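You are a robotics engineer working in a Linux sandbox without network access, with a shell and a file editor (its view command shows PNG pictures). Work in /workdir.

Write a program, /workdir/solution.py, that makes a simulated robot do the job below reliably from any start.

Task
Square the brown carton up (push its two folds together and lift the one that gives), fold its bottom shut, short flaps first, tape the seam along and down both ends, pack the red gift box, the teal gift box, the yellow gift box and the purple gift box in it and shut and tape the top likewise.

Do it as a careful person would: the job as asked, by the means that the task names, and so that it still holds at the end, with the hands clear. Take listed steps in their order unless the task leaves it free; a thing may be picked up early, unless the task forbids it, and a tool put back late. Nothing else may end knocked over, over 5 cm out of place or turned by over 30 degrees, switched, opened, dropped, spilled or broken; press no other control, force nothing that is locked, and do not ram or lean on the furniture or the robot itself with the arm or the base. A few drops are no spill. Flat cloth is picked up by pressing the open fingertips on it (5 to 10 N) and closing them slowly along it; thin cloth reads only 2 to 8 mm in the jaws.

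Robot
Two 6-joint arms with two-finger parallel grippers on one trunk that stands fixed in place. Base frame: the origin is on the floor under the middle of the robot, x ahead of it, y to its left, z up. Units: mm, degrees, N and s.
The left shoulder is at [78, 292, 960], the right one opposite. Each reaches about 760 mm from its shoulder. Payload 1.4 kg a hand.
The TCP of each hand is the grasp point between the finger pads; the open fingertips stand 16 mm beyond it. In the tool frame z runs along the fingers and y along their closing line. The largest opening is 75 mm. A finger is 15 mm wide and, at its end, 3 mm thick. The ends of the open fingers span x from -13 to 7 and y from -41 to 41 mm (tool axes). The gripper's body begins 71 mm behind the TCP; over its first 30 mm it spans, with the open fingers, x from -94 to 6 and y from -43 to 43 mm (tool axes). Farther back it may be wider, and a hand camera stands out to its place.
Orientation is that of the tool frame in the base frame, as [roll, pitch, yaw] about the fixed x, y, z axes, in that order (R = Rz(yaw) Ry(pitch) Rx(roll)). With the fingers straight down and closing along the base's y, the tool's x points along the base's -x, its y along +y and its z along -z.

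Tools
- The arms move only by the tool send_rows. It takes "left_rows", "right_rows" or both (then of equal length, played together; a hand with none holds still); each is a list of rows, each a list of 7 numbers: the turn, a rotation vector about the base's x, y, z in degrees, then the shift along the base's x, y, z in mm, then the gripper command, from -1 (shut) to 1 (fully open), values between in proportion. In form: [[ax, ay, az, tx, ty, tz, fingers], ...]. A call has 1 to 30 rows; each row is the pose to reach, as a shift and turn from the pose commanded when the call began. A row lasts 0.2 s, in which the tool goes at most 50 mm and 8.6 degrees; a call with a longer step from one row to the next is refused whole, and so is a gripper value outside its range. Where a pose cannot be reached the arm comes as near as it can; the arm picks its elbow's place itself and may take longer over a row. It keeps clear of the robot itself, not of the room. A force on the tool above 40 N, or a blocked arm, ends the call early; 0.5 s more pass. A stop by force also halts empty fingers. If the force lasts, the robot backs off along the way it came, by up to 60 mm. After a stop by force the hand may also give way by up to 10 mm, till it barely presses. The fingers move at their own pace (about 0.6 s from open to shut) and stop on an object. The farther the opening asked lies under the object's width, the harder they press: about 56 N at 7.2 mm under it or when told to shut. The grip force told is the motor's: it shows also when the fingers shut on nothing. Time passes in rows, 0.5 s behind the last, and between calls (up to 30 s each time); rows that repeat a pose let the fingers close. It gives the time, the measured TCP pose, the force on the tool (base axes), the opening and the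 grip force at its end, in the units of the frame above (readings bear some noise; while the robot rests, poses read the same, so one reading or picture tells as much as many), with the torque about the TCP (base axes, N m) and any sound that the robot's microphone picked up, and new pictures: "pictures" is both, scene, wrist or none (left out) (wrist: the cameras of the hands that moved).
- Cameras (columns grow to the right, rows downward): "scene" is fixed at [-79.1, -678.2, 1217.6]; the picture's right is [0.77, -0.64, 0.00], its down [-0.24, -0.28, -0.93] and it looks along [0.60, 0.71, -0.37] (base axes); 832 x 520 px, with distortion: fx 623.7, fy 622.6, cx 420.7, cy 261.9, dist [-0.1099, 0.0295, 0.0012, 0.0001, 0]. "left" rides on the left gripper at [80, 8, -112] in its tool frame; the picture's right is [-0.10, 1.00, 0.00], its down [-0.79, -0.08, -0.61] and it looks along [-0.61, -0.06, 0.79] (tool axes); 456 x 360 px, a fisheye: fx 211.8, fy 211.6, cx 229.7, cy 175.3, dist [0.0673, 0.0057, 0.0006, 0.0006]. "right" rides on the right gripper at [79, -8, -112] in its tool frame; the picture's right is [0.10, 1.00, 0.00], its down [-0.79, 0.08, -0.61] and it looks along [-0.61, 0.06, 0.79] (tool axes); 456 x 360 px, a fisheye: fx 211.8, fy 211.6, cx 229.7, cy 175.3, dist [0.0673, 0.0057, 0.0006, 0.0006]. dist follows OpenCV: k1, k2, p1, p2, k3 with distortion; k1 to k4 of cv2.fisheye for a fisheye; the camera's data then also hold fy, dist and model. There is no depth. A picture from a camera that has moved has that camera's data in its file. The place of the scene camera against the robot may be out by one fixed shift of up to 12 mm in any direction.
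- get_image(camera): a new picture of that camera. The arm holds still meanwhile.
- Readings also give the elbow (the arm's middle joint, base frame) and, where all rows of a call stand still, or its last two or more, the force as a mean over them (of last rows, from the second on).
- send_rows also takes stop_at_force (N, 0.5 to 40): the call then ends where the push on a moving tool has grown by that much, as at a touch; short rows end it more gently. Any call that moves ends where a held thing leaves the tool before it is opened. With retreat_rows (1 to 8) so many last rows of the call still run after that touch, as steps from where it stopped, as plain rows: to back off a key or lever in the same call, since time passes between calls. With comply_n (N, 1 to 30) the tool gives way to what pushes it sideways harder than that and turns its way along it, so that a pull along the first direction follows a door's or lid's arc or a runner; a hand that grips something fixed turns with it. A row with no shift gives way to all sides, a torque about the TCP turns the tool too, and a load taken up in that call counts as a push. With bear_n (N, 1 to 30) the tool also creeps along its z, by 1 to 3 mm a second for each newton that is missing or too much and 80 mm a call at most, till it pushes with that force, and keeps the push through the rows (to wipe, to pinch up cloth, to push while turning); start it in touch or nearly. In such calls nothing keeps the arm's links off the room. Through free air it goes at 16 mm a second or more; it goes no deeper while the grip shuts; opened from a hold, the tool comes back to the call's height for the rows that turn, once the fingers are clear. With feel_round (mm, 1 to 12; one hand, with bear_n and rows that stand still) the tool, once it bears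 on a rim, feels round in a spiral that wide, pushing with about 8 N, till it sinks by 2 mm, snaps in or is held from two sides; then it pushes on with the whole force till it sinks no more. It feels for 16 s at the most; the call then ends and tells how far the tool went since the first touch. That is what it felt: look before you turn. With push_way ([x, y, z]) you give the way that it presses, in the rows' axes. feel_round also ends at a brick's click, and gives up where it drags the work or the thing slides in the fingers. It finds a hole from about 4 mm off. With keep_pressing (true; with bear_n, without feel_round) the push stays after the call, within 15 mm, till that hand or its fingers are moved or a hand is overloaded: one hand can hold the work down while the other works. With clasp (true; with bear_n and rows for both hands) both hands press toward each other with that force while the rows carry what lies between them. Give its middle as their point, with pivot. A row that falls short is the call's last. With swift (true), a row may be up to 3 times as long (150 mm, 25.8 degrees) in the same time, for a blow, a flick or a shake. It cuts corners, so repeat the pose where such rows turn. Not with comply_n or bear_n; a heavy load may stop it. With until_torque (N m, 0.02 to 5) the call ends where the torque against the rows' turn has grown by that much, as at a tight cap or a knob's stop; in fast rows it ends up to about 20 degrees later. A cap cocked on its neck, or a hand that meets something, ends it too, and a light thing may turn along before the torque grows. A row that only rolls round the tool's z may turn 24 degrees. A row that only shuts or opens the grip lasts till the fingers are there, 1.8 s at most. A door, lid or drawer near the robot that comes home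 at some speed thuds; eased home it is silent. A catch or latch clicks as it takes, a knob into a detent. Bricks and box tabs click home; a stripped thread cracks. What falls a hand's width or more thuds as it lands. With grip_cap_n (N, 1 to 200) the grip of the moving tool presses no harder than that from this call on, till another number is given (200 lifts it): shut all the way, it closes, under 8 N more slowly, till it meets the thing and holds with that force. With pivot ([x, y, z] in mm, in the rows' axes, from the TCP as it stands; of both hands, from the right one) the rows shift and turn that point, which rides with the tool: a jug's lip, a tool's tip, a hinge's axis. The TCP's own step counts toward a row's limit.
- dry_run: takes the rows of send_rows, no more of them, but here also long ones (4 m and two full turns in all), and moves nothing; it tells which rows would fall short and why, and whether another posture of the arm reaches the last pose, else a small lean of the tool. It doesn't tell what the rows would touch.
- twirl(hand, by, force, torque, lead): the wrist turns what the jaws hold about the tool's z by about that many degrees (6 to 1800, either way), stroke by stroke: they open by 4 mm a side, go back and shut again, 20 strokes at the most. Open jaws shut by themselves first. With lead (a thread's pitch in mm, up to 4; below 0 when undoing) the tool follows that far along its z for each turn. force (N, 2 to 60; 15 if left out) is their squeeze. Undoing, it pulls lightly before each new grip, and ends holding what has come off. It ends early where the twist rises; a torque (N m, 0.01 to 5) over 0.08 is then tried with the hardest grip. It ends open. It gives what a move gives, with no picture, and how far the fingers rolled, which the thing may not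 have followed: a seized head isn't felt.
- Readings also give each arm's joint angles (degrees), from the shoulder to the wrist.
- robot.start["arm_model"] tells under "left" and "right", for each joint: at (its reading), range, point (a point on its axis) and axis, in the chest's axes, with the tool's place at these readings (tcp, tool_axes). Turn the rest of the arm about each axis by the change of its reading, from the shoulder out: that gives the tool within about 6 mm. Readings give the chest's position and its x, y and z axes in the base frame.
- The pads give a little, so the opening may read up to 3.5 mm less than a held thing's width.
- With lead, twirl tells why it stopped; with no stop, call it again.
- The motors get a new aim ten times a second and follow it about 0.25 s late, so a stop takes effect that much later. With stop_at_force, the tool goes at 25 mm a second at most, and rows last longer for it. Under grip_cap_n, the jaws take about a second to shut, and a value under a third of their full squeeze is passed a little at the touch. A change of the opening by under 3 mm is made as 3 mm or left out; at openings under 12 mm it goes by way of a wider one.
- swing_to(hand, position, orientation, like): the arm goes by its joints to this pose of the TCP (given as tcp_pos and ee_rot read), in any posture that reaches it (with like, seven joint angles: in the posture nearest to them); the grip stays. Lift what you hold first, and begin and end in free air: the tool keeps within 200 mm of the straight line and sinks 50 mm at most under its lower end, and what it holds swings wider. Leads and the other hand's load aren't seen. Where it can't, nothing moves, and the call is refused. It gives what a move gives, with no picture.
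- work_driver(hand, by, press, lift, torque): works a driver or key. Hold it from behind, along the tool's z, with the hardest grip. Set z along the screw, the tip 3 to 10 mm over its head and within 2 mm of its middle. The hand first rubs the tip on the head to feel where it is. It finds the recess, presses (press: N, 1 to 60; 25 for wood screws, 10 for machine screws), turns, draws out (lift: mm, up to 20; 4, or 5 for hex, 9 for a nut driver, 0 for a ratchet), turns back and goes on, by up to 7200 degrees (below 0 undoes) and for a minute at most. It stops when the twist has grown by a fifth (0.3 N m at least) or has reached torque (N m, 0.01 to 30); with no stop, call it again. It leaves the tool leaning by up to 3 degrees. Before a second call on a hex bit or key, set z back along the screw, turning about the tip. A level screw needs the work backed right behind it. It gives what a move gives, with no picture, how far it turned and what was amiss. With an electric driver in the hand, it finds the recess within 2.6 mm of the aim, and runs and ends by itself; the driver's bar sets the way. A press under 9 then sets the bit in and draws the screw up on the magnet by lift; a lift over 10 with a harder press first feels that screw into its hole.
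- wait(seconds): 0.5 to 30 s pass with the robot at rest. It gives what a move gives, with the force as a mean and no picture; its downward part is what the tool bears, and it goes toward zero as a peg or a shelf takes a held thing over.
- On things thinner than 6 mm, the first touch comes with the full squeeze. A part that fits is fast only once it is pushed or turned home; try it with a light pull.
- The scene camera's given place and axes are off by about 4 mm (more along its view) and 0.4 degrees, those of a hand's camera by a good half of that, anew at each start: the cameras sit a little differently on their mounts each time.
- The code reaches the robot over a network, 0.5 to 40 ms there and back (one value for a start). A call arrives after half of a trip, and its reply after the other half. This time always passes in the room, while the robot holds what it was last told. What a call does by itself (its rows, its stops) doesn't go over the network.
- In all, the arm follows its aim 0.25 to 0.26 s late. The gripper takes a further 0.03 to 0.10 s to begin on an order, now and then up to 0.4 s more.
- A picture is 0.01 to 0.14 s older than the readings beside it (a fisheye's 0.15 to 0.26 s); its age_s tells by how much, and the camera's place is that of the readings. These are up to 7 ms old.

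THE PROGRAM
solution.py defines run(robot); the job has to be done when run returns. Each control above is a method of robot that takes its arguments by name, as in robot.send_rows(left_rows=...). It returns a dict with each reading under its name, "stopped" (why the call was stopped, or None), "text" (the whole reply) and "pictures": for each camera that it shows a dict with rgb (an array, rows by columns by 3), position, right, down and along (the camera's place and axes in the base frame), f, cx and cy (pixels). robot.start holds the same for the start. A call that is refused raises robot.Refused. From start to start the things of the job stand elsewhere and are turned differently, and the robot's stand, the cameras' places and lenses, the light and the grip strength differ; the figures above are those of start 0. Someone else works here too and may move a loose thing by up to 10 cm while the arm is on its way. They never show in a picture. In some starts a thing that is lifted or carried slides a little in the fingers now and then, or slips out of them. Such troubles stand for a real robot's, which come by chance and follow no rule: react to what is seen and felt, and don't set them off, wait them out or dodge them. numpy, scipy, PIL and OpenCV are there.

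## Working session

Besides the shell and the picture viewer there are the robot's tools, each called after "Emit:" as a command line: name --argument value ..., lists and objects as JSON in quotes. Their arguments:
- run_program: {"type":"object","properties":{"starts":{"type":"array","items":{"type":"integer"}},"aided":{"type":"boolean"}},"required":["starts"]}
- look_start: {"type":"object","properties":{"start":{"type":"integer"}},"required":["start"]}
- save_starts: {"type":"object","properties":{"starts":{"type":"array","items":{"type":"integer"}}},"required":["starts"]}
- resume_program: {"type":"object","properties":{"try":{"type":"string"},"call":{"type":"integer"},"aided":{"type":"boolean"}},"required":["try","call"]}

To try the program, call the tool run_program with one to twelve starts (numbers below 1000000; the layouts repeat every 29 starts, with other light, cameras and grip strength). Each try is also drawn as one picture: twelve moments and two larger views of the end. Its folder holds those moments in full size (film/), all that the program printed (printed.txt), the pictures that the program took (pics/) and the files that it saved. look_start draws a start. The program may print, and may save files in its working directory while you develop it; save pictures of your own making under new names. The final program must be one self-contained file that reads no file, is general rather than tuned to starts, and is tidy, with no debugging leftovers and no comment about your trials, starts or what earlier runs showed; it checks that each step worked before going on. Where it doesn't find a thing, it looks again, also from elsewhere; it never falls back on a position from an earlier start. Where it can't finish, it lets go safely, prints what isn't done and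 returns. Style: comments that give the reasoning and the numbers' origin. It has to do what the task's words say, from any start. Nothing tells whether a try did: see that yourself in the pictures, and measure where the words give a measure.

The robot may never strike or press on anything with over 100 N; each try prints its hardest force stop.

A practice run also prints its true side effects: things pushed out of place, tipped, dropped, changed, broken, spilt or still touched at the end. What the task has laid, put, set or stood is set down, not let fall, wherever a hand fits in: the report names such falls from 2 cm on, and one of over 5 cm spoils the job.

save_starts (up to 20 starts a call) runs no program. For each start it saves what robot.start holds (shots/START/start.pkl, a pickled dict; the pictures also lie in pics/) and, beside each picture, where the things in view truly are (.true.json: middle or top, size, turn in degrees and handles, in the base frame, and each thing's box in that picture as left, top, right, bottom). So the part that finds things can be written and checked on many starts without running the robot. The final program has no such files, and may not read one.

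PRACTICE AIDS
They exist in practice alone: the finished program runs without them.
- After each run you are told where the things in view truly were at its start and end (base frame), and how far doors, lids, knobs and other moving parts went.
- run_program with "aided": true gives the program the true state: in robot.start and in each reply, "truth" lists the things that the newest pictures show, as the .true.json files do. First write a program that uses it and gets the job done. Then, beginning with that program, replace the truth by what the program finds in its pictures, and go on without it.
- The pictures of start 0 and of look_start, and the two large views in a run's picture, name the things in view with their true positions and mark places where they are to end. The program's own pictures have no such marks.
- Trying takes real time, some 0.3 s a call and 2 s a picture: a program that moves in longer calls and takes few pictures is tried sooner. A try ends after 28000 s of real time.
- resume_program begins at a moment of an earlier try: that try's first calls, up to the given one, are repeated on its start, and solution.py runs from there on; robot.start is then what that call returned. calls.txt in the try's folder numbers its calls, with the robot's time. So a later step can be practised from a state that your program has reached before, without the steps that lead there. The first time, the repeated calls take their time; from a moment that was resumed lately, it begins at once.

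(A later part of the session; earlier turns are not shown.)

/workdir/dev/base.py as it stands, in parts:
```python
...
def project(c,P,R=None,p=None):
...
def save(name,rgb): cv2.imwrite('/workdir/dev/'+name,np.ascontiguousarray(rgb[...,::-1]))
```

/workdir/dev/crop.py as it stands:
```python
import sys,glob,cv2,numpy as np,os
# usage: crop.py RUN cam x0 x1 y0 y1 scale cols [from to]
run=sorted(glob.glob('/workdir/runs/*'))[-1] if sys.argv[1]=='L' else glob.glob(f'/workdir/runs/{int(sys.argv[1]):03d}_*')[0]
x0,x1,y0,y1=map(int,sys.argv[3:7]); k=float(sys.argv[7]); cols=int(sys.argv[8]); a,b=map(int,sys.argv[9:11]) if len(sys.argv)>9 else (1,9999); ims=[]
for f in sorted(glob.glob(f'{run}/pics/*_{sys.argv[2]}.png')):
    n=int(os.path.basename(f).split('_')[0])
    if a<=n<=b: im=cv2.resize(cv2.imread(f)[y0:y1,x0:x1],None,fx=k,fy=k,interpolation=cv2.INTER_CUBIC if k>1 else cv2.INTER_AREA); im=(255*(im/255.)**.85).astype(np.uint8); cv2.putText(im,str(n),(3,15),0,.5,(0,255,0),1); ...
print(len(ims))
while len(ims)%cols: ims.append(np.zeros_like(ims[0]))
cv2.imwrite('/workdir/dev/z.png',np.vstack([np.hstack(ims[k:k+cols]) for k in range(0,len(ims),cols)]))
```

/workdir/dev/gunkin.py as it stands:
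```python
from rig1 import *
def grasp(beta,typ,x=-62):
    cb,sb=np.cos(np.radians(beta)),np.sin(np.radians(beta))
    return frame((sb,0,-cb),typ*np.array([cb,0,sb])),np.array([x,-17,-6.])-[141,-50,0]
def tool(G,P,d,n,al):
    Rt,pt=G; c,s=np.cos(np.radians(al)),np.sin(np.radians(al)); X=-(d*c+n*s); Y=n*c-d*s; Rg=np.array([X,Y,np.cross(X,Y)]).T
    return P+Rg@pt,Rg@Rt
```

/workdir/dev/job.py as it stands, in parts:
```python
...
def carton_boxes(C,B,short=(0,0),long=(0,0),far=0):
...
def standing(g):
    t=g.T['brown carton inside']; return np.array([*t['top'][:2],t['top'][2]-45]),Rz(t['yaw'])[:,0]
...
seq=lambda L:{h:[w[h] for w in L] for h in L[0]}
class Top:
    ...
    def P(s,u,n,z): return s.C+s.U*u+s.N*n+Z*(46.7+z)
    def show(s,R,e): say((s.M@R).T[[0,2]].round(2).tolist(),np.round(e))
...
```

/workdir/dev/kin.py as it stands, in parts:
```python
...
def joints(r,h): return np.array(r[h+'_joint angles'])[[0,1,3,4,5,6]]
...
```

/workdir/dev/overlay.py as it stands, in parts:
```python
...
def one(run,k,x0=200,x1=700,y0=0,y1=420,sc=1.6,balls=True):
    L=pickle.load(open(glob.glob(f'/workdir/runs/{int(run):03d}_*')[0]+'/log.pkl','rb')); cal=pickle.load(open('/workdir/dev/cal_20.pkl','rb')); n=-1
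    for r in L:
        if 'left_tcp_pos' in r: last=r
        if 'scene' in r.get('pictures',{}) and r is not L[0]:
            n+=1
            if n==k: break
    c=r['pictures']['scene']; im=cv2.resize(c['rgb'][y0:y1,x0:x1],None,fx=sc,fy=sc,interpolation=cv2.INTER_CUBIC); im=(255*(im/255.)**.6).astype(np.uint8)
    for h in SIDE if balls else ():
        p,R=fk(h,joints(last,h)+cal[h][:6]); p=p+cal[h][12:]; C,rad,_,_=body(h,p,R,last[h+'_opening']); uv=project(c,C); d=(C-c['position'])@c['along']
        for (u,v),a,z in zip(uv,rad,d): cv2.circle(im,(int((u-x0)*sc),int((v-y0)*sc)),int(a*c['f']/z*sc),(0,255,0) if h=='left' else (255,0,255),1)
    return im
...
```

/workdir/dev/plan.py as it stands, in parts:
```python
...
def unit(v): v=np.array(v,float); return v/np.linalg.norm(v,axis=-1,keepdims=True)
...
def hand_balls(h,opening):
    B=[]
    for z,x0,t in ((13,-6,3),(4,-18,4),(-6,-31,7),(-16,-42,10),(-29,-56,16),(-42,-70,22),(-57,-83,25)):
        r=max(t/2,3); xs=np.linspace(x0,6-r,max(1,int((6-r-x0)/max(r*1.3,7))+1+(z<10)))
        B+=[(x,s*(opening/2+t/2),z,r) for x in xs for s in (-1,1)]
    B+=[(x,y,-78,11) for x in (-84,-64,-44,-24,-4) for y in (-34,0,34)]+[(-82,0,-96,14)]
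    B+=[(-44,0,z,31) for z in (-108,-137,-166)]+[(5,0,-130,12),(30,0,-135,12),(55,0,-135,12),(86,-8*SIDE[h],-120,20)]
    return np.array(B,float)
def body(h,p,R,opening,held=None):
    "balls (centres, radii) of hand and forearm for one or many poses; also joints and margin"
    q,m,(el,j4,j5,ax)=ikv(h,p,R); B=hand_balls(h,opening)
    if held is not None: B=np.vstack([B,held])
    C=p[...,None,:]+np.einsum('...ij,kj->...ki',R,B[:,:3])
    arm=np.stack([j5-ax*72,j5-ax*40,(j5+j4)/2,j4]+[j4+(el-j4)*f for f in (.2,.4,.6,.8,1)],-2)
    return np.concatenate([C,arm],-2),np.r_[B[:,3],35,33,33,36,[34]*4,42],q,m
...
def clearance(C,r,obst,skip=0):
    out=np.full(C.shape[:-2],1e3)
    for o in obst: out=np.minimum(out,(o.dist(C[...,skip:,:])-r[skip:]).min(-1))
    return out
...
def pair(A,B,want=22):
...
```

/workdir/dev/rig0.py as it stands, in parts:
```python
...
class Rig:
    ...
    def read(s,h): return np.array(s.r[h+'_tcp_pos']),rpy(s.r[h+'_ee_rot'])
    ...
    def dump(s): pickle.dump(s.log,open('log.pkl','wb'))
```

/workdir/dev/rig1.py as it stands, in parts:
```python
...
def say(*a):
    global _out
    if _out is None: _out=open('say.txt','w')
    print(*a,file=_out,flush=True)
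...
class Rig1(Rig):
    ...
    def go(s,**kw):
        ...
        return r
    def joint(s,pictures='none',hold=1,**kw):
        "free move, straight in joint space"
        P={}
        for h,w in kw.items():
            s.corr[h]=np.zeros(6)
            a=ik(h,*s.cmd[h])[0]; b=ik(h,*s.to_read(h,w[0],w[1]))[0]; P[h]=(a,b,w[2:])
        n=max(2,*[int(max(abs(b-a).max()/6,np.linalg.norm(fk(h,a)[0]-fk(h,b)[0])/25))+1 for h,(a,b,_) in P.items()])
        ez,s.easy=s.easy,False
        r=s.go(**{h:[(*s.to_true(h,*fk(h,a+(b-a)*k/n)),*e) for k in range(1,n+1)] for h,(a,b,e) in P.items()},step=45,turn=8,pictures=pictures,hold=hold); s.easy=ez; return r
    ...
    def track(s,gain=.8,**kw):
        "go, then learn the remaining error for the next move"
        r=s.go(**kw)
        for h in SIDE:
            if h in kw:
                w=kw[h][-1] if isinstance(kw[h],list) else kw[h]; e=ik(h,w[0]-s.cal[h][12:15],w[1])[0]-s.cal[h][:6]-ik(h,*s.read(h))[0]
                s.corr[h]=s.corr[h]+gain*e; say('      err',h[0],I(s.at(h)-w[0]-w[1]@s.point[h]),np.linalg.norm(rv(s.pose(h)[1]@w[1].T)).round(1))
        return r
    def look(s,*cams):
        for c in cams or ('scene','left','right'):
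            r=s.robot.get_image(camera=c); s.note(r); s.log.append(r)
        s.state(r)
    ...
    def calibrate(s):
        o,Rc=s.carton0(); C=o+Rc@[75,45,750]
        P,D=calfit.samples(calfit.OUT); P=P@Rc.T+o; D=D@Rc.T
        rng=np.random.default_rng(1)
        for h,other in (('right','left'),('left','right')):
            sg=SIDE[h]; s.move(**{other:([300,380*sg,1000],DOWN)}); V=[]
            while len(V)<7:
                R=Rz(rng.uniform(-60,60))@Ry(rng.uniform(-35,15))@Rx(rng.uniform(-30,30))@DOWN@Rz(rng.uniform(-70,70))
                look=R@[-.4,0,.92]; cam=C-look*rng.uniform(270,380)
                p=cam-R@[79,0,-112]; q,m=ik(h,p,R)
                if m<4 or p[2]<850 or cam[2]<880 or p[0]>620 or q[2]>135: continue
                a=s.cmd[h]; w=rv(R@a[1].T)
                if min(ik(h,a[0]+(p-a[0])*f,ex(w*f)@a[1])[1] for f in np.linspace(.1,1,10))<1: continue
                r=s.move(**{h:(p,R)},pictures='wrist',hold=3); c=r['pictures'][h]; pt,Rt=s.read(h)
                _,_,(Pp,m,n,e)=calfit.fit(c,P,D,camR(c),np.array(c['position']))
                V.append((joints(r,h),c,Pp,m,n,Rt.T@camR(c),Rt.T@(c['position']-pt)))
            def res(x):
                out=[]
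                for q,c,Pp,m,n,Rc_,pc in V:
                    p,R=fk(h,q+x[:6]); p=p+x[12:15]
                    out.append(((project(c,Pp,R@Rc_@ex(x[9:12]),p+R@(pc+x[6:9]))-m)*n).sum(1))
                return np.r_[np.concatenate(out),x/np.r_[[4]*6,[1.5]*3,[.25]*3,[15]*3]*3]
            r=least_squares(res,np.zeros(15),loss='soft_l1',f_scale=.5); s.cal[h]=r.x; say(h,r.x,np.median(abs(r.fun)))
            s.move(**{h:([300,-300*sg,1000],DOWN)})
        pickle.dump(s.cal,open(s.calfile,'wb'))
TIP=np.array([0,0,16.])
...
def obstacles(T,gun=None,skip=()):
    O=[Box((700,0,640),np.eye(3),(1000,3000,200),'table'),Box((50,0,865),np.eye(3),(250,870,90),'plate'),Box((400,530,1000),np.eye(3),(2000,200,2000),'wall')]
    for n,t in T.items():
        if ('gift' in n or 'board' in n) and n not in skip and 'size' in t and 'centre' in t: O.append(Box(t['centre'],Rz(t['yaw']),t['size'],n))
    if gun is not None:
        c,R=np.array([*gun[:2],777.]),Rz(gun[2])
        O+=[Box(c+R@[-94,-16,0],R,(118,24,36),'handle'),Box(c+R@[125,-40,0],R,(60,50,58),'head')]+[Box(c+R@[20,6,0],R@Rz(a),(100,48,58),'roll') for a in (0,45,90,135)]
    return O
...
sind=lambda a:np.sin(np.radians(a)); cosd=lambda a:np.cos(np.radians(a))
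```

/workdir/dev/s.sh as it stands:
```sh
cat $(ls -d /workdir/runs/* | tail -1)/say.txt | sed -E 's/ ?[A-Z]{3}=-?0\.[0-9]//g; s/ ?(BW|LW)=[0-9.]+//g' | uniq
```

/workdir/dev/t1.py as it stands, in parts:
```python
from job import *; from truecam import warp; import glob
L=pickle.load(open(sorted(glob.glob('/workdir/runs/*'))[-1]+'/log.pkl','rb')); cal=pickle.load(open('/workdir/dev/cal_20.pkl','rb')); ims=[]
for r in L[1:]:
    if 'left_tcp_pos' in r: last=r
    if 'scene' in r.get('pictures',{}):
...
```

```bash
cd /workdir; cat >> dev/job.py <<'E'

RIDGE0=np.array([[x,y,16.] for x in (-8,7) for y in (-3,3)]); RIDGE=unit(np.array([[x,y,z] for x,z in ((-94,-50),(7,-57)) for y in (-25,25)])-RIDGE0)
def ramp(G,inward):
    "slope of the fingers' lowest ridge, seen along the flap's edge"
    D=np.einsum('...ij,kj->...ki',G,RIDGE); return np.degrees(np.arctan2(D[...,2],D@inward))
class Long:
    def __init__(s,g,b,h,u,beta=38,reach=26): s.g,s.b,s.h,s.u,s.beta,s.reach=g,b,h,u,beta,reach; s.s=SIDE[h]; s.inw=-s.s*b.N
    def place(s,t,up=0):
        e=min(s.beta,90-t); r=76.4
        return s.b.P(s.u,s.s*76.75,4)+s.inw*(r*sind(t)-s.reach*cosd(e)-1.75*cosd(t))+Z*(r*cosd(t)-s.reach*sind(e)+1.75*sind(t)+up)
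    def force(s,t):
        a=np.interp(t,(0,45,65,90),(27,27,20,0)); r=np.interp(t,(80-s.beta,90-s.beta),(76.4,76.4-s.reach))
        return (s.inw*sind(a)-Z*cosd(a))*350/r/sind(a+t)
    def cands(s,O):
        b=s.b; path=[]
        for t,up in ((0,40),(0,0),(30,0),(60,0),(90,0)):
            K=carton_boxes(b.C,b.B,(90,90),(t,t)); path.append((s.place(t,up),[K[1,'long',1],K[1,'long',-1],Box(b.C,b.B,(227,101,157))]))
        G=GRID; cost=(ramp(G,s.inw).min(-1)-s.beta)**2/20+np.maximum(0,G[:,:,2]@b.U*s.s+.4)**2*30; marg=np.min([ikv(s.h,p-G@TIP,G)[1] for p,_ in path],0)
        cost=cost+np.maximum(0,18-marg)**2/20+1e3*(marg<8); i=np.argsort(cost)[:1000]; G,cost=G[i],cost[i]; cl=99
        for p,K in path: C,r,_,_=body(s.h,p-G@TIP,G,0); cl=np.minimum(cl,np.minimum(clearance(C,r,O),clearance(C,r,K,len(r)-31)))
        cost=cost+np.maximum(0,18-cl)**2/10; i=np.argsort(cost)[:200]; return G[i],cost[i],C[i],r
    def use(s,R): s.R=R; e=ramp(R,s.inw); s.beta=e.min(); s.pt=RIDGE0[e.argmin()]; s.b.show(R,e)
    def at(s,t,up=0,f=1,F=0*Z): return (s.place(t,up)-s.R@s.pt,s.R,-1,s.force(t)*f+F)
def fold_long(g,C,U,O):
    b=Top(g,C,U); L={h:Long(g,b,h,s*5) for h,s in SIDE.items()}; A=[L[h].cands(O) for h in SIDE]; c,Rl,Rr,d=pair(*A,want=15); say(c,d,A[0][1][0],A[1][1][0])
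    L['left'].use(Rl); L['right'].use(Rr); g.point={h:L[h].pt for h in SIDE}; at=lambda *a,**k:{h:L[h].at(*a,**k) for h in SIDE}
    g.easy=True; g.joint(**at(0,60,0)); g.easy=False; g.track(**at(0,25,0),step=15); g.track(**at(0,12,0),step=15); g.look('scene')
    g.go(**at(0,0,.7),step=8); g.look('scene'); a=0
    for c in (15,30,50,70,92): g.track(.4,**seq([at(t) for t in np.linspace(a,c,3)[1:]]),step=8); g.look('scene'); a=c
    g.go(**at(92,F=-2*Z),hold=25); g.look('scene'); g.corr={h:np.zeros(6) for h in SIDE}
    g.go(**seq([at(t,f=.2) for t in (90,70,45)]),step=12); g.easy=True; g.go(**at(35,50,0)); g.look('scene')
E
cat > solution.py <<'E'
import sys; sys.path.insert(0,'/workdir/dev')
from job import *
def run(robot):
    g=Rig1(robot,20); g.n0=94; g.look('scene')
    C,U=(np.array([503.,-146,866]),Rz(-82)[:,0]) if robot.start['clock']==0 else standing(g); say(C,U)
    fold_long(g,C,U,obstacles(g.T,(460,-529,-10))); g.dump()
E
OMP_NUM_THREADS=1 python3 dev/fake.py | cut -c1-200
```

```text
    
[ 503. -146.  866.] [ 0.14 -0.99  0.  ]
0.3851000135886707 18.94774627685547 0.0036248809412572315 0.007743347486805214
[[0.22, -0.95, -0.21], [0.65, 0.3, -0.7]] [ 52.  38. 108. 122.]
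[[0.31, -0.59, -0.74], [-0.34, 0.66, -0.67]] [99. 89. 52. 40.]
96 0.0 l(-5,-99,124) F(0,1,0) o0 r(5,98,124) F(-1,1,0) o0  
97 0.0 l(-5,-99,89) F(0,1,0) o0 r(5,98,89) F(-1,1,0) o0  
      err l (0,0,0) 0.0
      err r (0,0,0) 0.0
98 0.0 l(-5,-99,76) F(0,1,0) o0 r(5,98,76) F(-1,1,0) o0  
      err l (0,0,0) 0.0
      err r (0,0,0) 0.0
    
100 0.0 l(-34,-89,16) F(0,1,0) o0 r(7,53,9) F(-1,1,0) o0  
    
102 0.0 l(-33,-70,14) F(0,1,0) o0 r(7,34,10) F(-1,1,0) o0  
      err l (5,29,-48) 9.1
      err r (-44,-9,-52) 13.3
    
104 0.0 l(-16,-56,36) F(0,1,0) o0 r(6,43,33) F(-1,1,0) o0  
      err l (3,11,-19) 3.5
      err r (-17,-3,-21) 5.3
    
106 0.0 l(-16,-37,18) F(0,1,0) o0 r(7,18,12) F(-1,1,0) o0  
      err l (1,11,-21) 3.6
      err r (-21,-5,-25) 6.3
    
108 0.0 l(-13,-37,2) F(0,1,0) o0 r(7,23,11) F(-1,1,0) o0  
      err l (-8,7,-21) 3.7
      err r (-7,-3,-12) 2.5
    
110 0.0 l(-8,-46,-14) F(0,1,0) o0 r(8,32,4) F(-1,1,0) o0  
      err l (-20,1,-18) 4.7
      err r (6,-2,0) 1.3
    
112 0.0 l(-15,-43,-25) F(0,1,0) o0 r(9,20,-10) F(-1,1,0) o0  
    
114 0.0 l(-9,-43,35) F(0,1,0) o0 r(5,37,33) F(-1,1,0) o0  
115 0.0 l(-5,-55,101) F(0,1,0) o0 r(5,54,101) F(-1,1,0) o0  
    
```

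Emit:
resume_program --try "038" --call 94 --aided true

```text
refused: try: one of 032_start20, 033_start20, 034_start20, 035_start20, 036_start20, 037_start20, 038_start20, 039_start20, 040_start20, 041_start20, 042_start20, 043_start20
```

Emit:
resume_program --try "038_start20" --call 94 --aided true

```text
start 20: the program ran to its end; ended at 260 s after 22 calls; force stops 0; side effects: none; picture: runs/044_start20/film.png
truly, at the start (base frame, mm): red gift box middle [485.0, 70.0, 786.0], turned 89.0 degrees; brown carton inside top [358.0, -156.0, 818.0], turned -84.0 degrees; teal gift box middle [492.0, 170.0, 786.0], turned 82.0 degrees; yellow gift box middle [385.0, 77.0, 786.0], turned 84.0 degrees; purple gift box middle [393.0, 177.0, 786.0], turned 91.0 degrees; brown carton left bottom flap middle [314.0, -126.0, 748.0], turned to 0.0 degrees (shut 90.0, open 0.0); brown carton front bottom flap middle [314.0, -161.0, 742.0], turned to 0.0 degrees (shut 90.0, open 0.0); brown carton left wall middle [399.0, -117.0, 748.0], turned to 2.0 degrees (shut 90.0, open 0.0); brown carton back bottom flap middle [331.0, -310.0, 751.0], turned to 0.0 degrees (shut 90.0, open 0.0); brown carton back wall middle [419.0, -301.0, 751.0], turned to 178.0 degrees (shut 90.0, open 0.0); brown carton right bottom flap middle [338.0, -345.0, 744.0], turned to -0.0 degrees (shut 90.0, open 0.0); brown carton left top flap middle [483.0, -107.0, 748.0], turned to 0.0 degrees (shut 90.0, open 0.0); brown carton front top flap middle [491.0, -142.0, 742.0], turned to 0.0 degrees (shut 90.0, open 0.0); brown carton right wall middle [423.0, -336.0, 744.0], turned to 2.0 degrees (shut 90.0, open 0.0); gift board middle [439.0, 123.0, 744.0],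 turned 86.0 degrees; brown carton back top flap middle [507.0, -291.0, 751.0], turned to 0.0 degrees (shut 90.0, open 0.0)
truly, at the end (base frame, mm): brown carton middle [444.0, -145.0, 866.0], turned -89.0 degrees; red gift box middle [484.0, 79.0, 786.0], turned 95.0 degrees; brown carton inside top [521.0, -144.0, 911.0], turned -89.0 degrees; teal gift box middle [492.0, 170.0, 786.0], turned 82.0 degrees; yellow gift box middle [385.0, 77.0, 786.0], turned 84.0 degrees; purple gift box middle [393.0, 177.0, 786.0], turned 91.0 degrees; brown carton front bottom flap middle [461.0, -145.0, 951.0], turned to 26.3 degrees (shut 90.0, open 0.0); brown carton back bottom flap middle [571.0, -140.0, 944.0], turned to 44.8 degrees (shut 90.0, open 0.0); brown carton right bottom flap middle [521.0, -216.0, 913.0], turned to 90.7 degrees (shut 90.0, open 0.0); brown carton left bottom flap middle [521.0, -69.0, 911.0], turned to 93.2 degrees (shut 90.0, open 0.0); brown carton back wall middle [598.0, -140.0, 866.0], turned to 88.6 degrees (shut 90.0, open 0.0); brown carton right wall middle [522.0, -254.0, 866.0], turned to 91.4 degrees (shut 90.0, open 0.0); brown carton left wall middle [520.0, -31.0, 866.0], turned to 91.4 degrees (shut 90.0, open 0.0); brown carton front top flap middle [444.0, -145.0, 778.0], turned to -0.2 degrees (shut 90.0, open 0.0); brown carton back top flap middle [597.0, -140.0, 778.0], turned to 1.4 degrees (shut 90.0, open 0.0); brown carton right top flap middle [522.0, -254.0, 782.0], turned to -0.0 degrees (shut 90.0, open 0.0)
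truly, parts that move: brown carton left bottom flap turns from 90 (shut) to 0 (open) degrees: 0 at the start, 0 to 93.3 on the way, 93.2 at the end; brown carton front bottom flap turns from 90 (shut) to 0 (open) degrees: 0 at the start, 0 to 48.5 on the way, 26.3 at the end; brown carton left wall turns from 90 (shut) to 0 (open) degrees: 2 at the start, 2 to 92.4 on the way, 91.4 at the end; brown carton back bottom flap turns from 90 (shut) to 0 (open) degrees: 0 at the start, 0 to 77.7 on the way, 44.8 at the end; brown carton back wall turns from 90 (shut) to 0 (open) degrees: 178 at the start, 87.6 to 178 on the way, 88.6 at the end; brown carton right bottom flap turns from 90 (shut) to 0 (open) degrees: -0 at the start, -0 to 90.8 on the way, 90.7 at the end; brown carton left top flap turns from 90 (shut) to 0 (open) degrees: 0 at the start, 0 to 0 on the way, 0 at the end; brown carton front top flap turns from 90 (shut) to 0 (open) degrees: 0 at the start, -3.8 to 0.8 on the way, -0.2 at the end
```

```bash
cd /workdir; sh dev/s.sh; python3 dev/crop.py L scene 250 650 0 380 0.75 5
```

```text
state restored
    BBF=1.3 LBF=93.3 RBF=90.8 RW=88.3 [ 429 -156  866]y-82.0t90
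[ 505. -145.  866.] [ 0.14 -0.99  0.  ]
0.3851000135886707 18.94774627685547 0.0036248809412572315 0.00782094626576483
[[0.22, -0.95, -0.21], [0.65, 0.3, -0.7]] [ 52.  38. 108. 122.]
[[0.31, -0.59, -0.74], [-0.34, 0.66, -0.67]] [99. 89. 52. 40.]
96 235.9 l(-4,-97,128) F(0,1,-1) o0 r(3,95,130) F(3,1,1) o0  
97 237.3 l(-4,-96,94) F(-4,3,-2) o0 r(3,99,90) F(-3,-1,-2) o0  
      err l (3,0,5) 0.2
      err r (0,2,1) 0.8
98 238.4 l(-5,-99,76) F(-4,4,-1) o0 r(4,98,76) F(-8,-2,-3) o0  
      err l (0,0,0) 0.3
      err r (0,1,1) 0.5
    BBF=1.3 LBF=93.3 RBF=90.8 RW=88.3 [ 429 -156  866]y-82.0t90 [ 792 -147  873]y-74.0t0
100 241.1 l(-21,-91,45) F(1,0,-4) o0 r(4,88,64) F(-1,1,-8) o0  
    BBF=4.2 FBF=3.8 LBF=93.3 RBF=90.7 RW=88.3 [ 429 -156  866]y-82.0t90
102 242.8 l(-20,-79,43) F(5,-2,-4) o0 r(4,76,62) F(-4,-1,-7) o0  
      err l (-2,15,-19) 4.9
      err r (-3,1,1) 0.8
    BBF=14.1 FBF=13.5 LBF=93.3 RBF=90.7 RW=89.0 [ 430 -158  866]y-82.0t90
104 244.4 l(-13,-73,44) F(6,-3,-3) o0 r(4,65,59) F(-4,-1,-6) o0  
      err l (-14,6,-11) 3.6
      err r (5,1,5) 1.5
    BBF=23.5 FBF=16.8 LBF=93.3 RBF=90.7 RW=92.4 [ 432 -164  866]y-83.0t90
106 246.7 l(-10,-46,32) F(7,-2,-4) o0 r(5,37,34) F(-4,-1,-7) o0  
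      err l (-7,4,-6) 1.9
      err r (-3,0,-4) 0.7
    BBF=55.8 FBF=36.9 LBF=93.3 RBF=90.7 RW=92.4 [ 435 -164  866]y-83.0t90
108 248.2 l(0,-42,28) F(6,-2,-6) o0 r(6,25,19) F(-5,0,-6) o0  
      err l (-12,-6,5) 2.2
      err r (-4,-1,-4) 1.0
    BBF=77.3 FBF=41.3 FTF=-2.2 LBF=93.3 RBF=90.7 RW=92.4 [ 438 -163  866]y-83.0t90
110 249.8 l(7,-46,17) F(5,0,-8) o0 r(6,37,16) F(-3,-1,-8) o0  
      err l (-18,-14,13) 4.3
      err r (10,0,12) 3.0
    BBF=77.5 FBF=48.2 FTF=-3.8 LBF=93.3 RBF=90.7 RW=92.4 [ 440 -163  866]y-83.0t90
112 255.5 l(7,-45,16) F(6,0,-12) o0 r(7,35,14) F(-4,-1,-8) o0  
    BBF=77.7 FBF=48.5 FTF=-3.8 LBF=93.3 RBF=90.7 RW=92.4 [ 440 -163  866]y-83.0t90
114 258.4 l(-7,-42,39) F(-2,2,-2) o0 r(3,42,46) F(1,1,0) o0  
115 259.8 l(-4,-52,102) F(-2,2,-1) o0 r(2,55,108) F(2,0,1) o0  
    BBF=44.8 FBF=26.3 LBF=93.2 RBF=90.7 RW=91.4 [ 444 -145  866]y-89.0t90
10
```

View /workdir/dev/z.png

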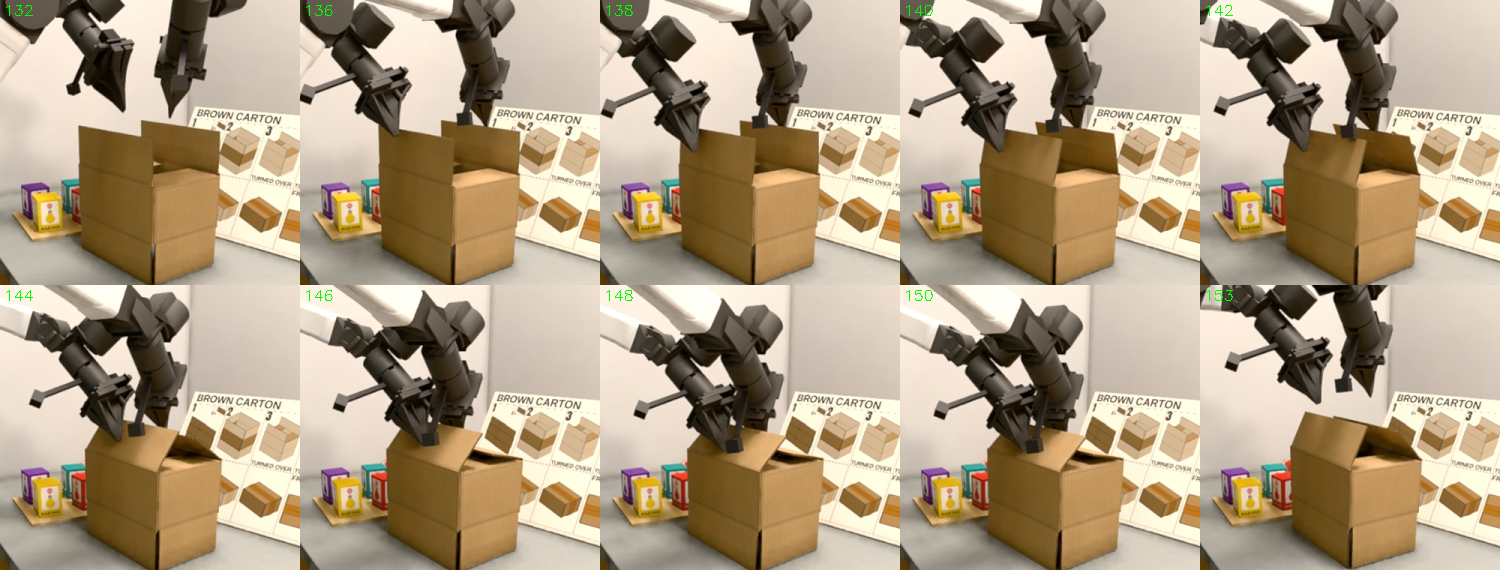

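```bash
cd /workdir; cat > dev/prof.py <<'E'
import sys,glob; from job import *
def prof(run,k,h,y=0):
    L=pickle.load(open(glob.glob(f'/workdir/runs/{int(run):03d}_*')[0]+'/log.pkl','rb')); cal=pickle.load(open('/workdir/dev/cal_20.pkl','rb')); n=-1
    for r in L:
        if 'left_tcp_pos' in r: last=r
        if 'scene' in r.get('pictures',{}) and r is not L[0]:
            n+=1
            if n==k: break
    c=r['pictures']['scene']; p,R=fk(h,joints(last,h)+cal[h][:6]); p=p+cal[h][12:]
    print(R.T@unit(p-c['position']))
    xs=np.arange(-110,30,.25); zs=np.arange(-110,30,.25); P=np.stack(np.broadcast_arrays(xs[None,:],y,zs[:,None]),-1)@R.T+p
    uv=project(c,P).astype('f4'); im=cv2.remap(c['rgb'],uv[...,0],uv[...,1],cv2.INTER_CUBIC); im=(255*(im/255.)**.55).astype(np.uint8)
    for v in range(-100,30,20):
        i=int((v+110)*4); im[i,::3]=(0,255,0); im[::3,i]=(0,255,0); cv2.putText(im,str(v),(i,12),0,.4,(255,0,0),1); cv2.putText(im,str(v),(0,i),0,.4,(255,0,0),1)
    return im
save('z.png',np.hstack([prof(44,1,'left'),prof(44,9,'left')]))
E
cd dev; OMP_NUM_THREADS=1 python3 prof.py
```

```text
[-0.67  0.68 -0.29]
[-0.72  0.64 -0.28]
```

View /workdir/dev/z.png

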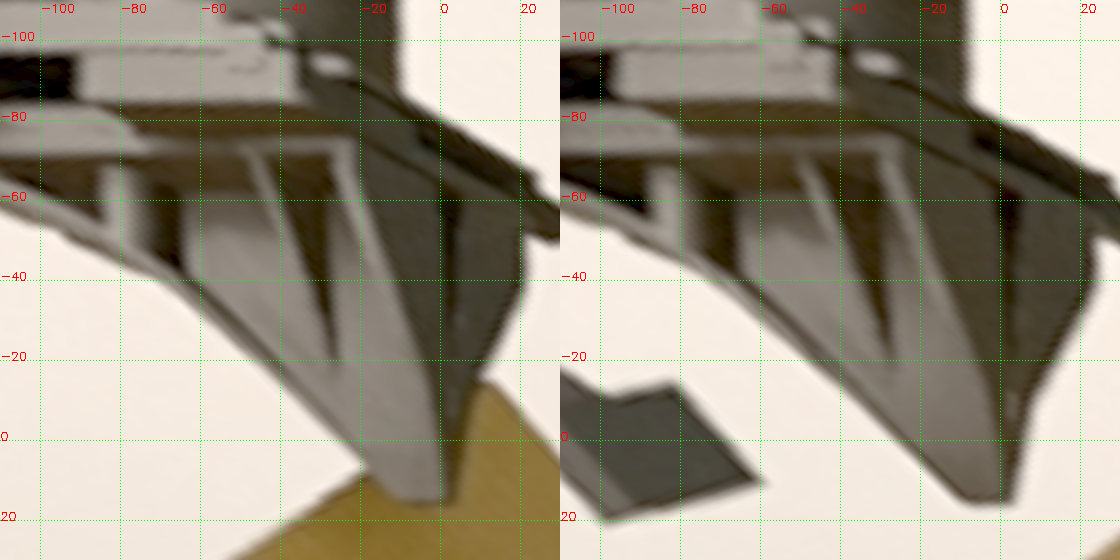

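```bash
cd /workdir
python3 - <<'E'
import re
s=open('/workdir/dev/plan.py').read()
s=s.replace("((13,-6,3),(4,-18,4),(-6,-31,7),(-16,-42,10),(-29,-56,16),(-42,-70,22),(-57,-83,25))","((13,-6,3),(4,-12,4),(-6,-19,7),(-16,-27,10),(-29,-37,16),(-42,-50,22),(-57,-78,25))")
open('/workdir/dev/plan.py','w').write(s)
s=open('/workdir/dev/job.py').read()
s=s.replace("for x,z in ((-94,-50),(7,-57)) for y in (-25,25)","for x,z in ((-33,-20),(7,-20)) for y in (-11,11)")
s=s.replace("beta=38,reach=26","beta=42,reach=24")
s=s.replace("a=np.interp(t,(0,45,65,90),(27,27,20,0))","a=np.interp(t,(0,45,65,90),(s.beta-10,30,20,0))").replace("*350/r/sind(a+t)","*(380+1.5*t)/r/sind(a+t)")
s=s.replace("+Z*(r*cosd(t)-s.reach*sind(e)+1.75*sind(t)+up)","+Z*(r*cosd(t)-s.reach*sind(e)+1.75*sind(t)+up)-s.inw*min(up,25)*.6")
s=s.replace("g.go(**at(92,F=-2*Z),hold=25)","g.go(**at(92,F=-3*Z),hold=28)")
open('/workdir/dev/job.py','w').write(s)
E
OMP_NUM_THREADS=1 python3 dev/fake.py | cut -c1-200 | head -6
```

```text
    
[ 503. -146.  866.] [ 0.14 -0.99  0.  ]
2.1950899915883673 30.318382263183594 0.9651055660482043 0.2730636827539402
[[-0.46, -0.13, -0.88], [0.88, -0.17, -0.44]] [88. 64. 95. 45.]
[[-0.93, -0.36, 0.05], [-0.28, 0.61, -0.75]] [48. 77. 38. 63.]
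96 0.0 l(-5,-110,123) F(0,1,0) o0 r(5,112,126) F(-1,1,0) o0  
```

Emit:
resume_program --try "038_start20" --call 94 --aided true

```text
start 20: the program ran to its end; ended at 258 s after 22 calls; force stops 2, the hardest at 45 N; side effects: none; picture: runs/045_start20/film.png
truly, at the start (base frame, mm): red gift box middle [485.0, 70.0, 786.0], turned 89.0 degrees; brown carton inside top [358.0, -156.0, 818.0], turned -84.0 degrees; teal gift box middle [492.0, 170.0, 786.0], turned 82.0 degrees; yellow gift box middle [385.0, 77.0, 786.0], turned 84.0 degrees; purple gift box middle [393.0, 177.0, 786.0], turned 91.0 degrees; brown carton left bottom flap middle [314.0, -126.0, 748.0], turned to 0.0 degrees (shut 90.0, open 0.0); brown carton front bottom flap middle [314.0, -161.0, 742.0], turned to 0.0 degrees (shut 90.0, open 0.0); brown carton left wall middle [399.0, -117.0, 748.0], turned to 2.0 degrees (shut 90.0, open 0.0); brown carton back bottom flap middle [331.0, -310.0, 751.0], turned to 0.0 degrees (shut 90.0, open 0.0); brown carton back wall middle [419.0, -301.0, 751.0], turned to 178.0 degrees (shut 90.0, open 0.0); brown carton right bottom flap middle [338.0, -345.0, 744.0], turned to -0.0 degrees (shut 90.0, open 0.0); brown carton left top flap middle [483.0, -107.0, 748.0], turned to 0.0 degrees (shut 90.0, open 0.0); brown carton front top flap middle [491.0, -142.0, 742.0], turned to 0.0 degrees (shut 90.0, open 0.0); brown carton right wall middle [423.0, -336.0, 744.0], turned to 2.0 degrees (shut 90.0, open 0.0); gift board middle [439.0, 123.0, 744.0], turned 86.0 degrees; brown carton back top flap middle [507.0, -291.0, 751.0], turned to 0.0 degrees (shut 90.0, open 0.0)
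truly, at the end (base frame, mm): brown carton middle [420.0, -168.0, 866.0], turned -88.0 degrees; red gift box middle [484.0, 79.0, 786.0], turned 95.0 degrees; brown carton inside top [497.0, -165.0, 911.0], turned -88.0 degrees; teal gift box middle [492.0, 170.0, 786.0], turned 82.0 degrees; yellow gift box middle [385.0, 77.0, 786.0], turned 84.0 degrees; purple gift box middle [393.0, 177.0, 786.0], turned 91.0 degrees; brown carton back bottom flap middle [571.0, -159.0, 955.0], turned to 3.3 degrees (shut 90.0, open 0.0); brown carton front bottom flap middle [421.0, -168.0, 955.0], turned to 1.5 degrees (shut 90.0, open 0.0); brown carton right bottom flap middle [499.0, -237.0, 913.0], turned to 90.7 degrees (shut 90.0, open 0.0); brown carton back wall middle [574.0, -159.0, 866.0], turned to 88.9 degrees (shut 90.0, open 0.0); brown carton left bottom flap middle [495.0, -90.0, 911.0], turned to 93.2 degrees (shut 90.0, open 0.0); brown carton right wall middle [501.0, -275.0, 866.0], turned to 91.1 degrees (shut 90.0, open 0.0); brown carton left wall middle [493.0, -52.0, 866.0], turned to 91.1 degrees (shut 90.0, open 0.0); brown carton back top flap middle [573.0, -159.0, 778.0], turned to 0.4 degrees (shut 90.0, open 0.0); brown carton right top flap middle [501.0, -275.0, 782.0], turned to -0.0 degrees (shut 90.0, open 0.0); brown carton front top flap middle [421.0, -168.0, 778.0], turned to 0.9 degrees (shut 90.0, open 0.0)
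truly, parts that move: brown carton left bottom flap turns from 90 (shut) to 0 (open) degrees: 0 at the start, 0 to 93.3 on the way, 93.2 at the end; brown carton front bottom flap turns from 90 (shut) to 0 (open) degrees: 0 at the start, 0 to 8.1 on the way, 1.5 at the end; brown carton left wall turns from 90 (shut) to 0 (open) degrees: 2 at the start, 2 to 91.1 on the way, 91.1 at the end; brown carton back bottom flap turns from 90 (shut) to 0 (open) degrees: 0 at the start, 0 to 10 on the way, 3.3 at the end; brown carton back wall turns from 90 (shut) to 0 (open) degrees: 178 at the start, 88.9 to 178 on the way, 88.9 at the end; brown carton right bottom flap turns from 90 (shut) to 0 (open) degrees: -0 at the start, -0 to 90.8 on the way, 90.7 at the end; brown carton left top flap turns from 90 (shut) to 0 (open) degrees: 0 at the start, 0 to 0 on the way, 0 at the end; brown carton front top flap turns from 90 (shut) to 0 (open) degrees: 0 at the start, -0.3 to 2.5 on the way, 0.9 at the end
STOPPED stopped in row 5 (left hand): the force on the tool passed its limit at 42 N (the readings are from after the stop) (hand on the other arm); the commanded pose is now the measured one
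STOPPED stopped in row 8 (left hand): the force on the tool passed its limit at 45 N (the readings are from after the stop) (hand on the other arm); the commanded pose is now the measured one
```

```bash
cd /workdir; sh dev/s.sh; python3 dev/crop.py L scene 250 650 0 380 0.75 5
```

```text
state restored
    BBF=1.3 LBF=93.3 RBF=90.8 RW=88.3 [ 429 -156  866]y-82.0t90
[ 505. -145.  866.] [ 0.14 -0.99  0.  ]
2.2107911931987814 30.318363189697266 0.9651055660482043 0.521448352462682
[[-0.46, -0.13, -0.88], [0.88, -0.17, -0.44]] [88. 64. 95. 45.]
[[-0.93, -0.36, 0.05], [-0.28, 0.61, -0.75]] [48. 77. 38. 63.]
96 236.4 l(-4,-107,126) F(-1,2,-2) o0 r(3,111,132) F(3,1,1) o0  
97 237.8 l(-3,-107,93) F(-2,1,0) o0 r(3,113,91) F(-3,-1,-1) o0  
      err l (3,-1,5) 0.5
      err r (0,2,0) 0.4
98 238.9 l(-4,-106,83) F(0,0,0) o0 r(4,105,78) F(-3,-1,-2) o0  
      err l (-3,-1,8) 0.7
      err r (0,1,1) 0.3
    BBF=1.3 LBF=93.3 RBF=90.8 RW=88.3 [ 429 -156  866]y-82.0t90 [ 792 -147  873]y-74.0t0
100 241.8 l(-11,-84,60) F(3,-1,-6) o0 r(4,88,61) F(-4,1,-8) o0  
    BBF=6.8 FBF=6.0 LBF=93.3 RBF=90.7 RW=88.3 [ 429 -156  866]y-82.0t90
102 243.3 l(-9,-86,59) F(10,-3,-6) o0 r(13,85,61) F(-11,-1,-6) o0  
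      err l (-11,2,-2) 2.0
      err r (9,-7,-2) 4.7
    BBF=7.8 FBF=5.1 LBF=93.3 RBF=90.7 RW=87.4 [ 429 -159  866]y-83.0t90
104 244.9 l(-6,-95,60) F(17,-7,-7) o0 r(26,83,64) F(-16,-1,-6) o0  
      err l (-38,-4,6) 6.2
      err r (27,-18,8) 8.1
    BBF=6.0 FBF=1.8 FTF=2.5 LBF=93.3 RBF=90.7 RW=87.4 [ 427 -163  866]y-84.0t90
106 247.4 l(1,-86,60) F(26,-9,-12) o0 r(47,83,64) F(-24,2,-7) o0  
      err l (-47,-12,21) 8.3
      err r (50,-36,24) 14.2
    BBF=7.1 FBF=4.4 FTF=1.3 LBF=93.3 RBF=90.7 RW=87.4 [ 430 -169  866]y-86.0t90
108 249.6 l(2,-80,59) F(25,-11,-18) o0 r(51,79,59) F(-28,5,-11) o0  
      err l (-50,-14,36) 9.8
      err r (57,-39,35) 16.1
    BBF=10.0 FBF=8.1 FTF=1.0 LBF=93.3 RBF=90.7 RW=87.4 [ 432 -170  866]y-87.0t90
110 251.0 l(-3,-92,68) F(7,-2,0) o0 r(57,92,70) F(4,0,-2) o0 stopped in row 5 (left hand): the force on the tool passed its limit at 42 N (the readings are from after the stop) (hand on the other arm); the commanded pose is now the measured one 
      err l (-67,-12,64) 14.7
      err r (74,-42,66) 20.8
    BBF=2.7 FBF=3.0 FTF=1.2 LBF=93.3 RBF=90.7 RW=87.4 [ 431 -166  866]y-88.0t90
112 253.0 l(3,-95,69) F(-4,1,-5) o0 r(61,89,71) F(2,1,-1) o0 stopped in row 8 (left hand): the force on the tool passed its limit at 45 N (the readings are from after the stop) (hand on the other arm); the commanded pose is now the measured one 
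    BBF=2.7 FBF=1.4 FTF=1.4 LBF=93.2 RBF=90.7 RW=88.3 [ 430 -172  866]y-89.0t90
114 256.7 l(9,-71,67) F(7,-1,-9) o0 r(56,84,65) F(-9,7,-2) o0  
115 258.0 l(-2,-72,105) F(3,-2,-4) o0 r(31,72,78) F(-4,4,4) o0  
    BBF=3.3 FBF=1.5 LBF=93.2 RBF=90.7 RW=91.1 [ 420 -168  866]y-88.0t90
10
```

View /workdir/dev/z.png

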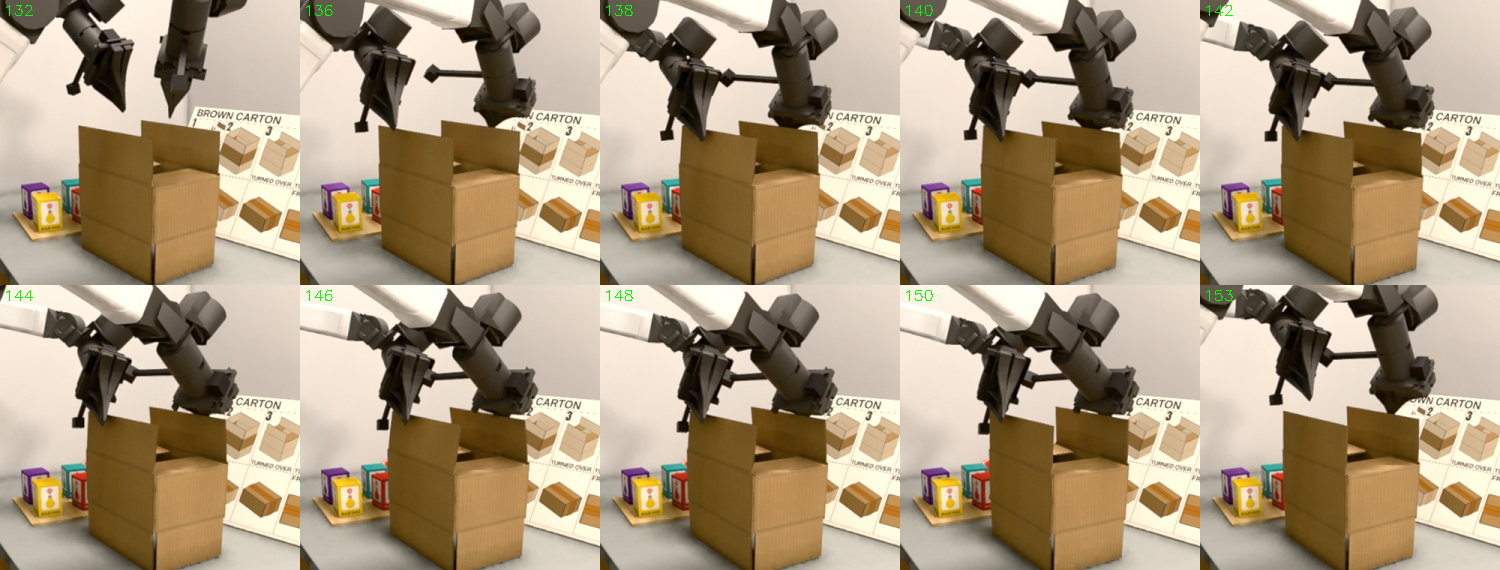

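```bash
cd /workdir; cat >> dev/plan.py <<'E'
def apart(A,B):
    "least gap between two sets of balls, each (centres, radii), for leading axes alike"
    return (np.linalg.norm(A[0][...,:,None,:]-B[0][...,None,:,:],axis=-1)-A[1][:,None]-B[1]).min((-1,-2))
def pair(A,B,want=22):
    "A, B: (orientations, costs, balls[candidate, step], radii)"
    i,j=np.unravel_index(np.argsort(A[1][:,None]+B[1],axis=None),(len(A[1]),len(B[1]))); best=(1e9,); ia,ib=A[3]>=8,B[3]>=8
    for a,b in zip(i[:4000],j[:4000]):
        c=A[1][a]+B[1][b]
        if c>best[0]: break
        d=apart((A[2][a][:,ia],A[3][ia]),(B[2][b][:,ib],B[3][ib])).min(); c+=max(0,want-d)**2/10
        if c<best[0]: best=(c,A[0][a],B[0][b],d)
    return best
E
python3 - <<'E'
s=open('/workdir/dev/job.py').read()
s=s.replace("for p,K in path: C,r,_,_=body(s.h,p-G@TIP,G,0); cl=np.minimum(cl,np.minimum(clearance(C,r,O),clearance(C,r,K,len(r)-31)))","Cs=[]\n        for p,K in path: C,r,_,_=body(s.h,p-G@TIP,G,0); Cs.append(C); cl=np.minimum(cl,np.minimum(clearance(C,r,O),clearance(C,r,K,len(r)-31)))")
s=s.replace("return G[i],cost[i],C[i],r\n    def use","return G[i],cost[i],np.stack(Cs,1)[i],r\n    def use").replace("pair(*A,want=15)","pair(*A,want=25)")
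open('/workdir/dev/job.py','w').write(s)
E
time OMP_NUM_THREADS=1 python3 dev/fake.py | cut -c1-200 | head -6
```

```text
    
[ 503. -146.  866.] [ 0.14 -0.99  0.  ]
3.3482085810926288 23.800441973514715 0.9651055660482043 0.2730636827539402
[[-0.46, -0.13, -0.88], [0.88, -0.17, -0.44]] [88. 64. 95. 45.]
[[-0.58, -0.74, -0.33], [-0.44, 0.63, -0.64]] [77. 87. 36. 54.]
96 0.0 l(-5,-110,123) F(0,1,0) o0 r(5,113,126) F(-1,1,0) o0  
real	0m2.548s
user	0m2.344s
sys	0m0.110s
```

```bash
cd /workdir; sed -i 's/+np.maximum(0,G\[:,:,2\]@b.U\*s.s+.4)\*\*2\*30;/+np.maximum(0,G[:,:,2]@b.U*s.s+.4)**2*30+np.maximum(0,.2-G[:,:,0]@b.U*s.s)**2*30;/' dev/job.py; OMP_NUM_THREADS=1 python3 dev/fake.py | cut -c1-200 | head -6
```

```text
    
[ 503. -146.  866.] [ 0.14 -0.99  0.  ]
5.483291487871642 24.480043780073274 0.9651055660482043 0.2730636827539402
[[-0.46, -0.13, -0.88], [0.88, -0.17, -0.44]] [88. 64. 95. 45.]
[[0.55, 0.06, -0.83], [-0.77, 0.42, -0.48]] [77. 56. 67. 33.]
96 0.0 l(-5,-110,123) F(0,1,0) o0 r(5,114,127) F(-1,1,0) o0  
```

Emit:
resume_program --try "038_start20" --call 94 --aided true

```text
start 20: the program ran to its end; ended at 259 s after 22 calls; force stops 0; side effects: none; picture: runs/046_start20/film.png
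truly, at the start (base frame, mm): red gift box middle [485.0, 70.0, 786.0], turned 89.0 degrees; brown carton inside top [358.0, -156.0, 818.0], turned -84.0 degrees; teal gift box middle [492.0, 170.0, 786.0], turned 82.0 degrees; yellow gift box middle [385.0, 77.0, 786.0], turned 84.0 degrees; purple gift box middle [393.0, 177.0, 786.0], turned 91.0 degrees; brown carton left bottom flap middle [314.0, -126.0, 748.0], turned to 0.0 degrees (shut 90.0, open 0.0); brown carton front bottom flap middle [314.0, -161.0, 742.0], turned to 0.0 degrees (shut 90.0, open 0.0); brown carton left wall middle [399.0, -117.0, 748.0], turned to 2.0 degrees (shut 90.0, open 0.0); brown carton back bottom flap middle [331.0, -310.0, 751.0], turned to 0.0 degrees (shut 90.0, open 0.0); brown carton back wall middle [419.0, -301.0, 751.0], turned to 178.0 degrees (shut 90.0, open 0.0); brown carton right bottom flap middle [338.0, -345.0, 744.0], turned to -0.0 degrees (shut 90.0, open 0.0); brown carton left top flap middle [483.0, -107.0, 748.0], turned to 0.0 degrees (shut 90.0, open 0.0); brown carton front top flap middle [491.0, -142.0, 742.0], turned to 0.0 degrees (shut 90.0, open 0.0); brown carton right wall middle [423.0, -336.0, 744.0], turned to 2.0 degrees (shut 90.0, open 0.0); gift board middle [439.0, 123.0, 744.0], turned 86.0 degrees; brown carton back top flap middle [507.0, -291.0, 751.0], turned to 0.0 degrees (shut 90.0, open 0.0)
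truly, at the end (base frame, mm): brown carton middle [429.0, -155.0, 866.0], turned -82.0 degrees; red gift box middle [484.0, 79.0, 786.0], turned 95.0 degrees; brown carton inside top [504.0, -144.0, 911.0], turned -82.0 degrees; teal gift box middle [492.0, 170.0, 786.0], turned 82.0 degrees; yellow gift box middle [385.0, 77.0, 786.0], turned 84.0 degrees; purple gift box middle [393.0, 177.0, 786.0], turned 91.0 degrees; brown carton front bottom flap middle [459.0, -151.0, 940.0], turned to 52.8 degrees (shut 90.0, open 0.0); brown carton back bottom flap middle [551.0, -142.0, 940.0], turned to 52.7 degrees (shut 90.0, open 0.0); brown carton left bottom flap middle [493.0, -74.0, 911.0], turned to 93.3 degrees (shut 90.0, open 0.0); brown carton right bottom flap middle [517.0, -219.0, 913.0], turned to 90.7 degrees (shut 90.0, open 0.0); brown carton back wall middle [581.0, -138.0, 866.0], turned to 92.0 degrees (shut 90.0, open 0.0); brown carton left wall middle [489.0, -36.0, 866.0], turned to 88.0 degrees (shut 90.0, open 0.0); brown carton right wall middle [521.0, -257.0, 866.0], turned to 88.0 degrees (shut 90.0, open 0.0); brown carton front top flap middle [429.0, -155.0, 778.0], turned to 0.6 degrees (shut 90.0, open 0.0); brown carton left top flap middle [489.0, -36.0, 782.0], turned to 0.0 degrees (shut 90.0, open 0.0); brown carton right top flap middle [521.0, -257.0, 782.0], turned to -0.0 degrees (shut 90.0, open 0.0)
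truly, parts that move: brown carton left bottom flap turns from 90 (shut) to 0 (open) degrees: 0 at the start, 0 to 93.3 on the way, 93.3 at the end; brown carton front bottom flap turns from 90 (shut) to 0 (open) degrees: 0 at the start, 0 to 90.4 on the way, 52.8 at the end; brown carton left wall turns from 90 (shut) to 0 (open) degrees: 2 at the start, 2 to 88.4 on the way, 88 at the end; brown carton back bottom flap turns from 90 (shut) to 0 (open) degrees: 0 at the start, 0 to 90.4 on the way, 52.7 at the end; brown carton back wall turns from 90 (shut) to 0 (open) degrees: 178 at the start, 91.6 to 178 on the way, 92 at the end; brown carton right bottom flap turns from 90 (shut) to 0 (open) degrees: -0 at the start, -0 to 91.3 on the way, 90.7 at the end; brown carton left top flap turns from 90 (shut) to 0 (open) degrees: 0 at the start, 0 to 0 on the way, 0 at the end; brown carton front top flap turns from 90 (shut) to 0 (open) degrees: 0 at the start, 0 to 2.7 on the way, 0.6 at the end
```

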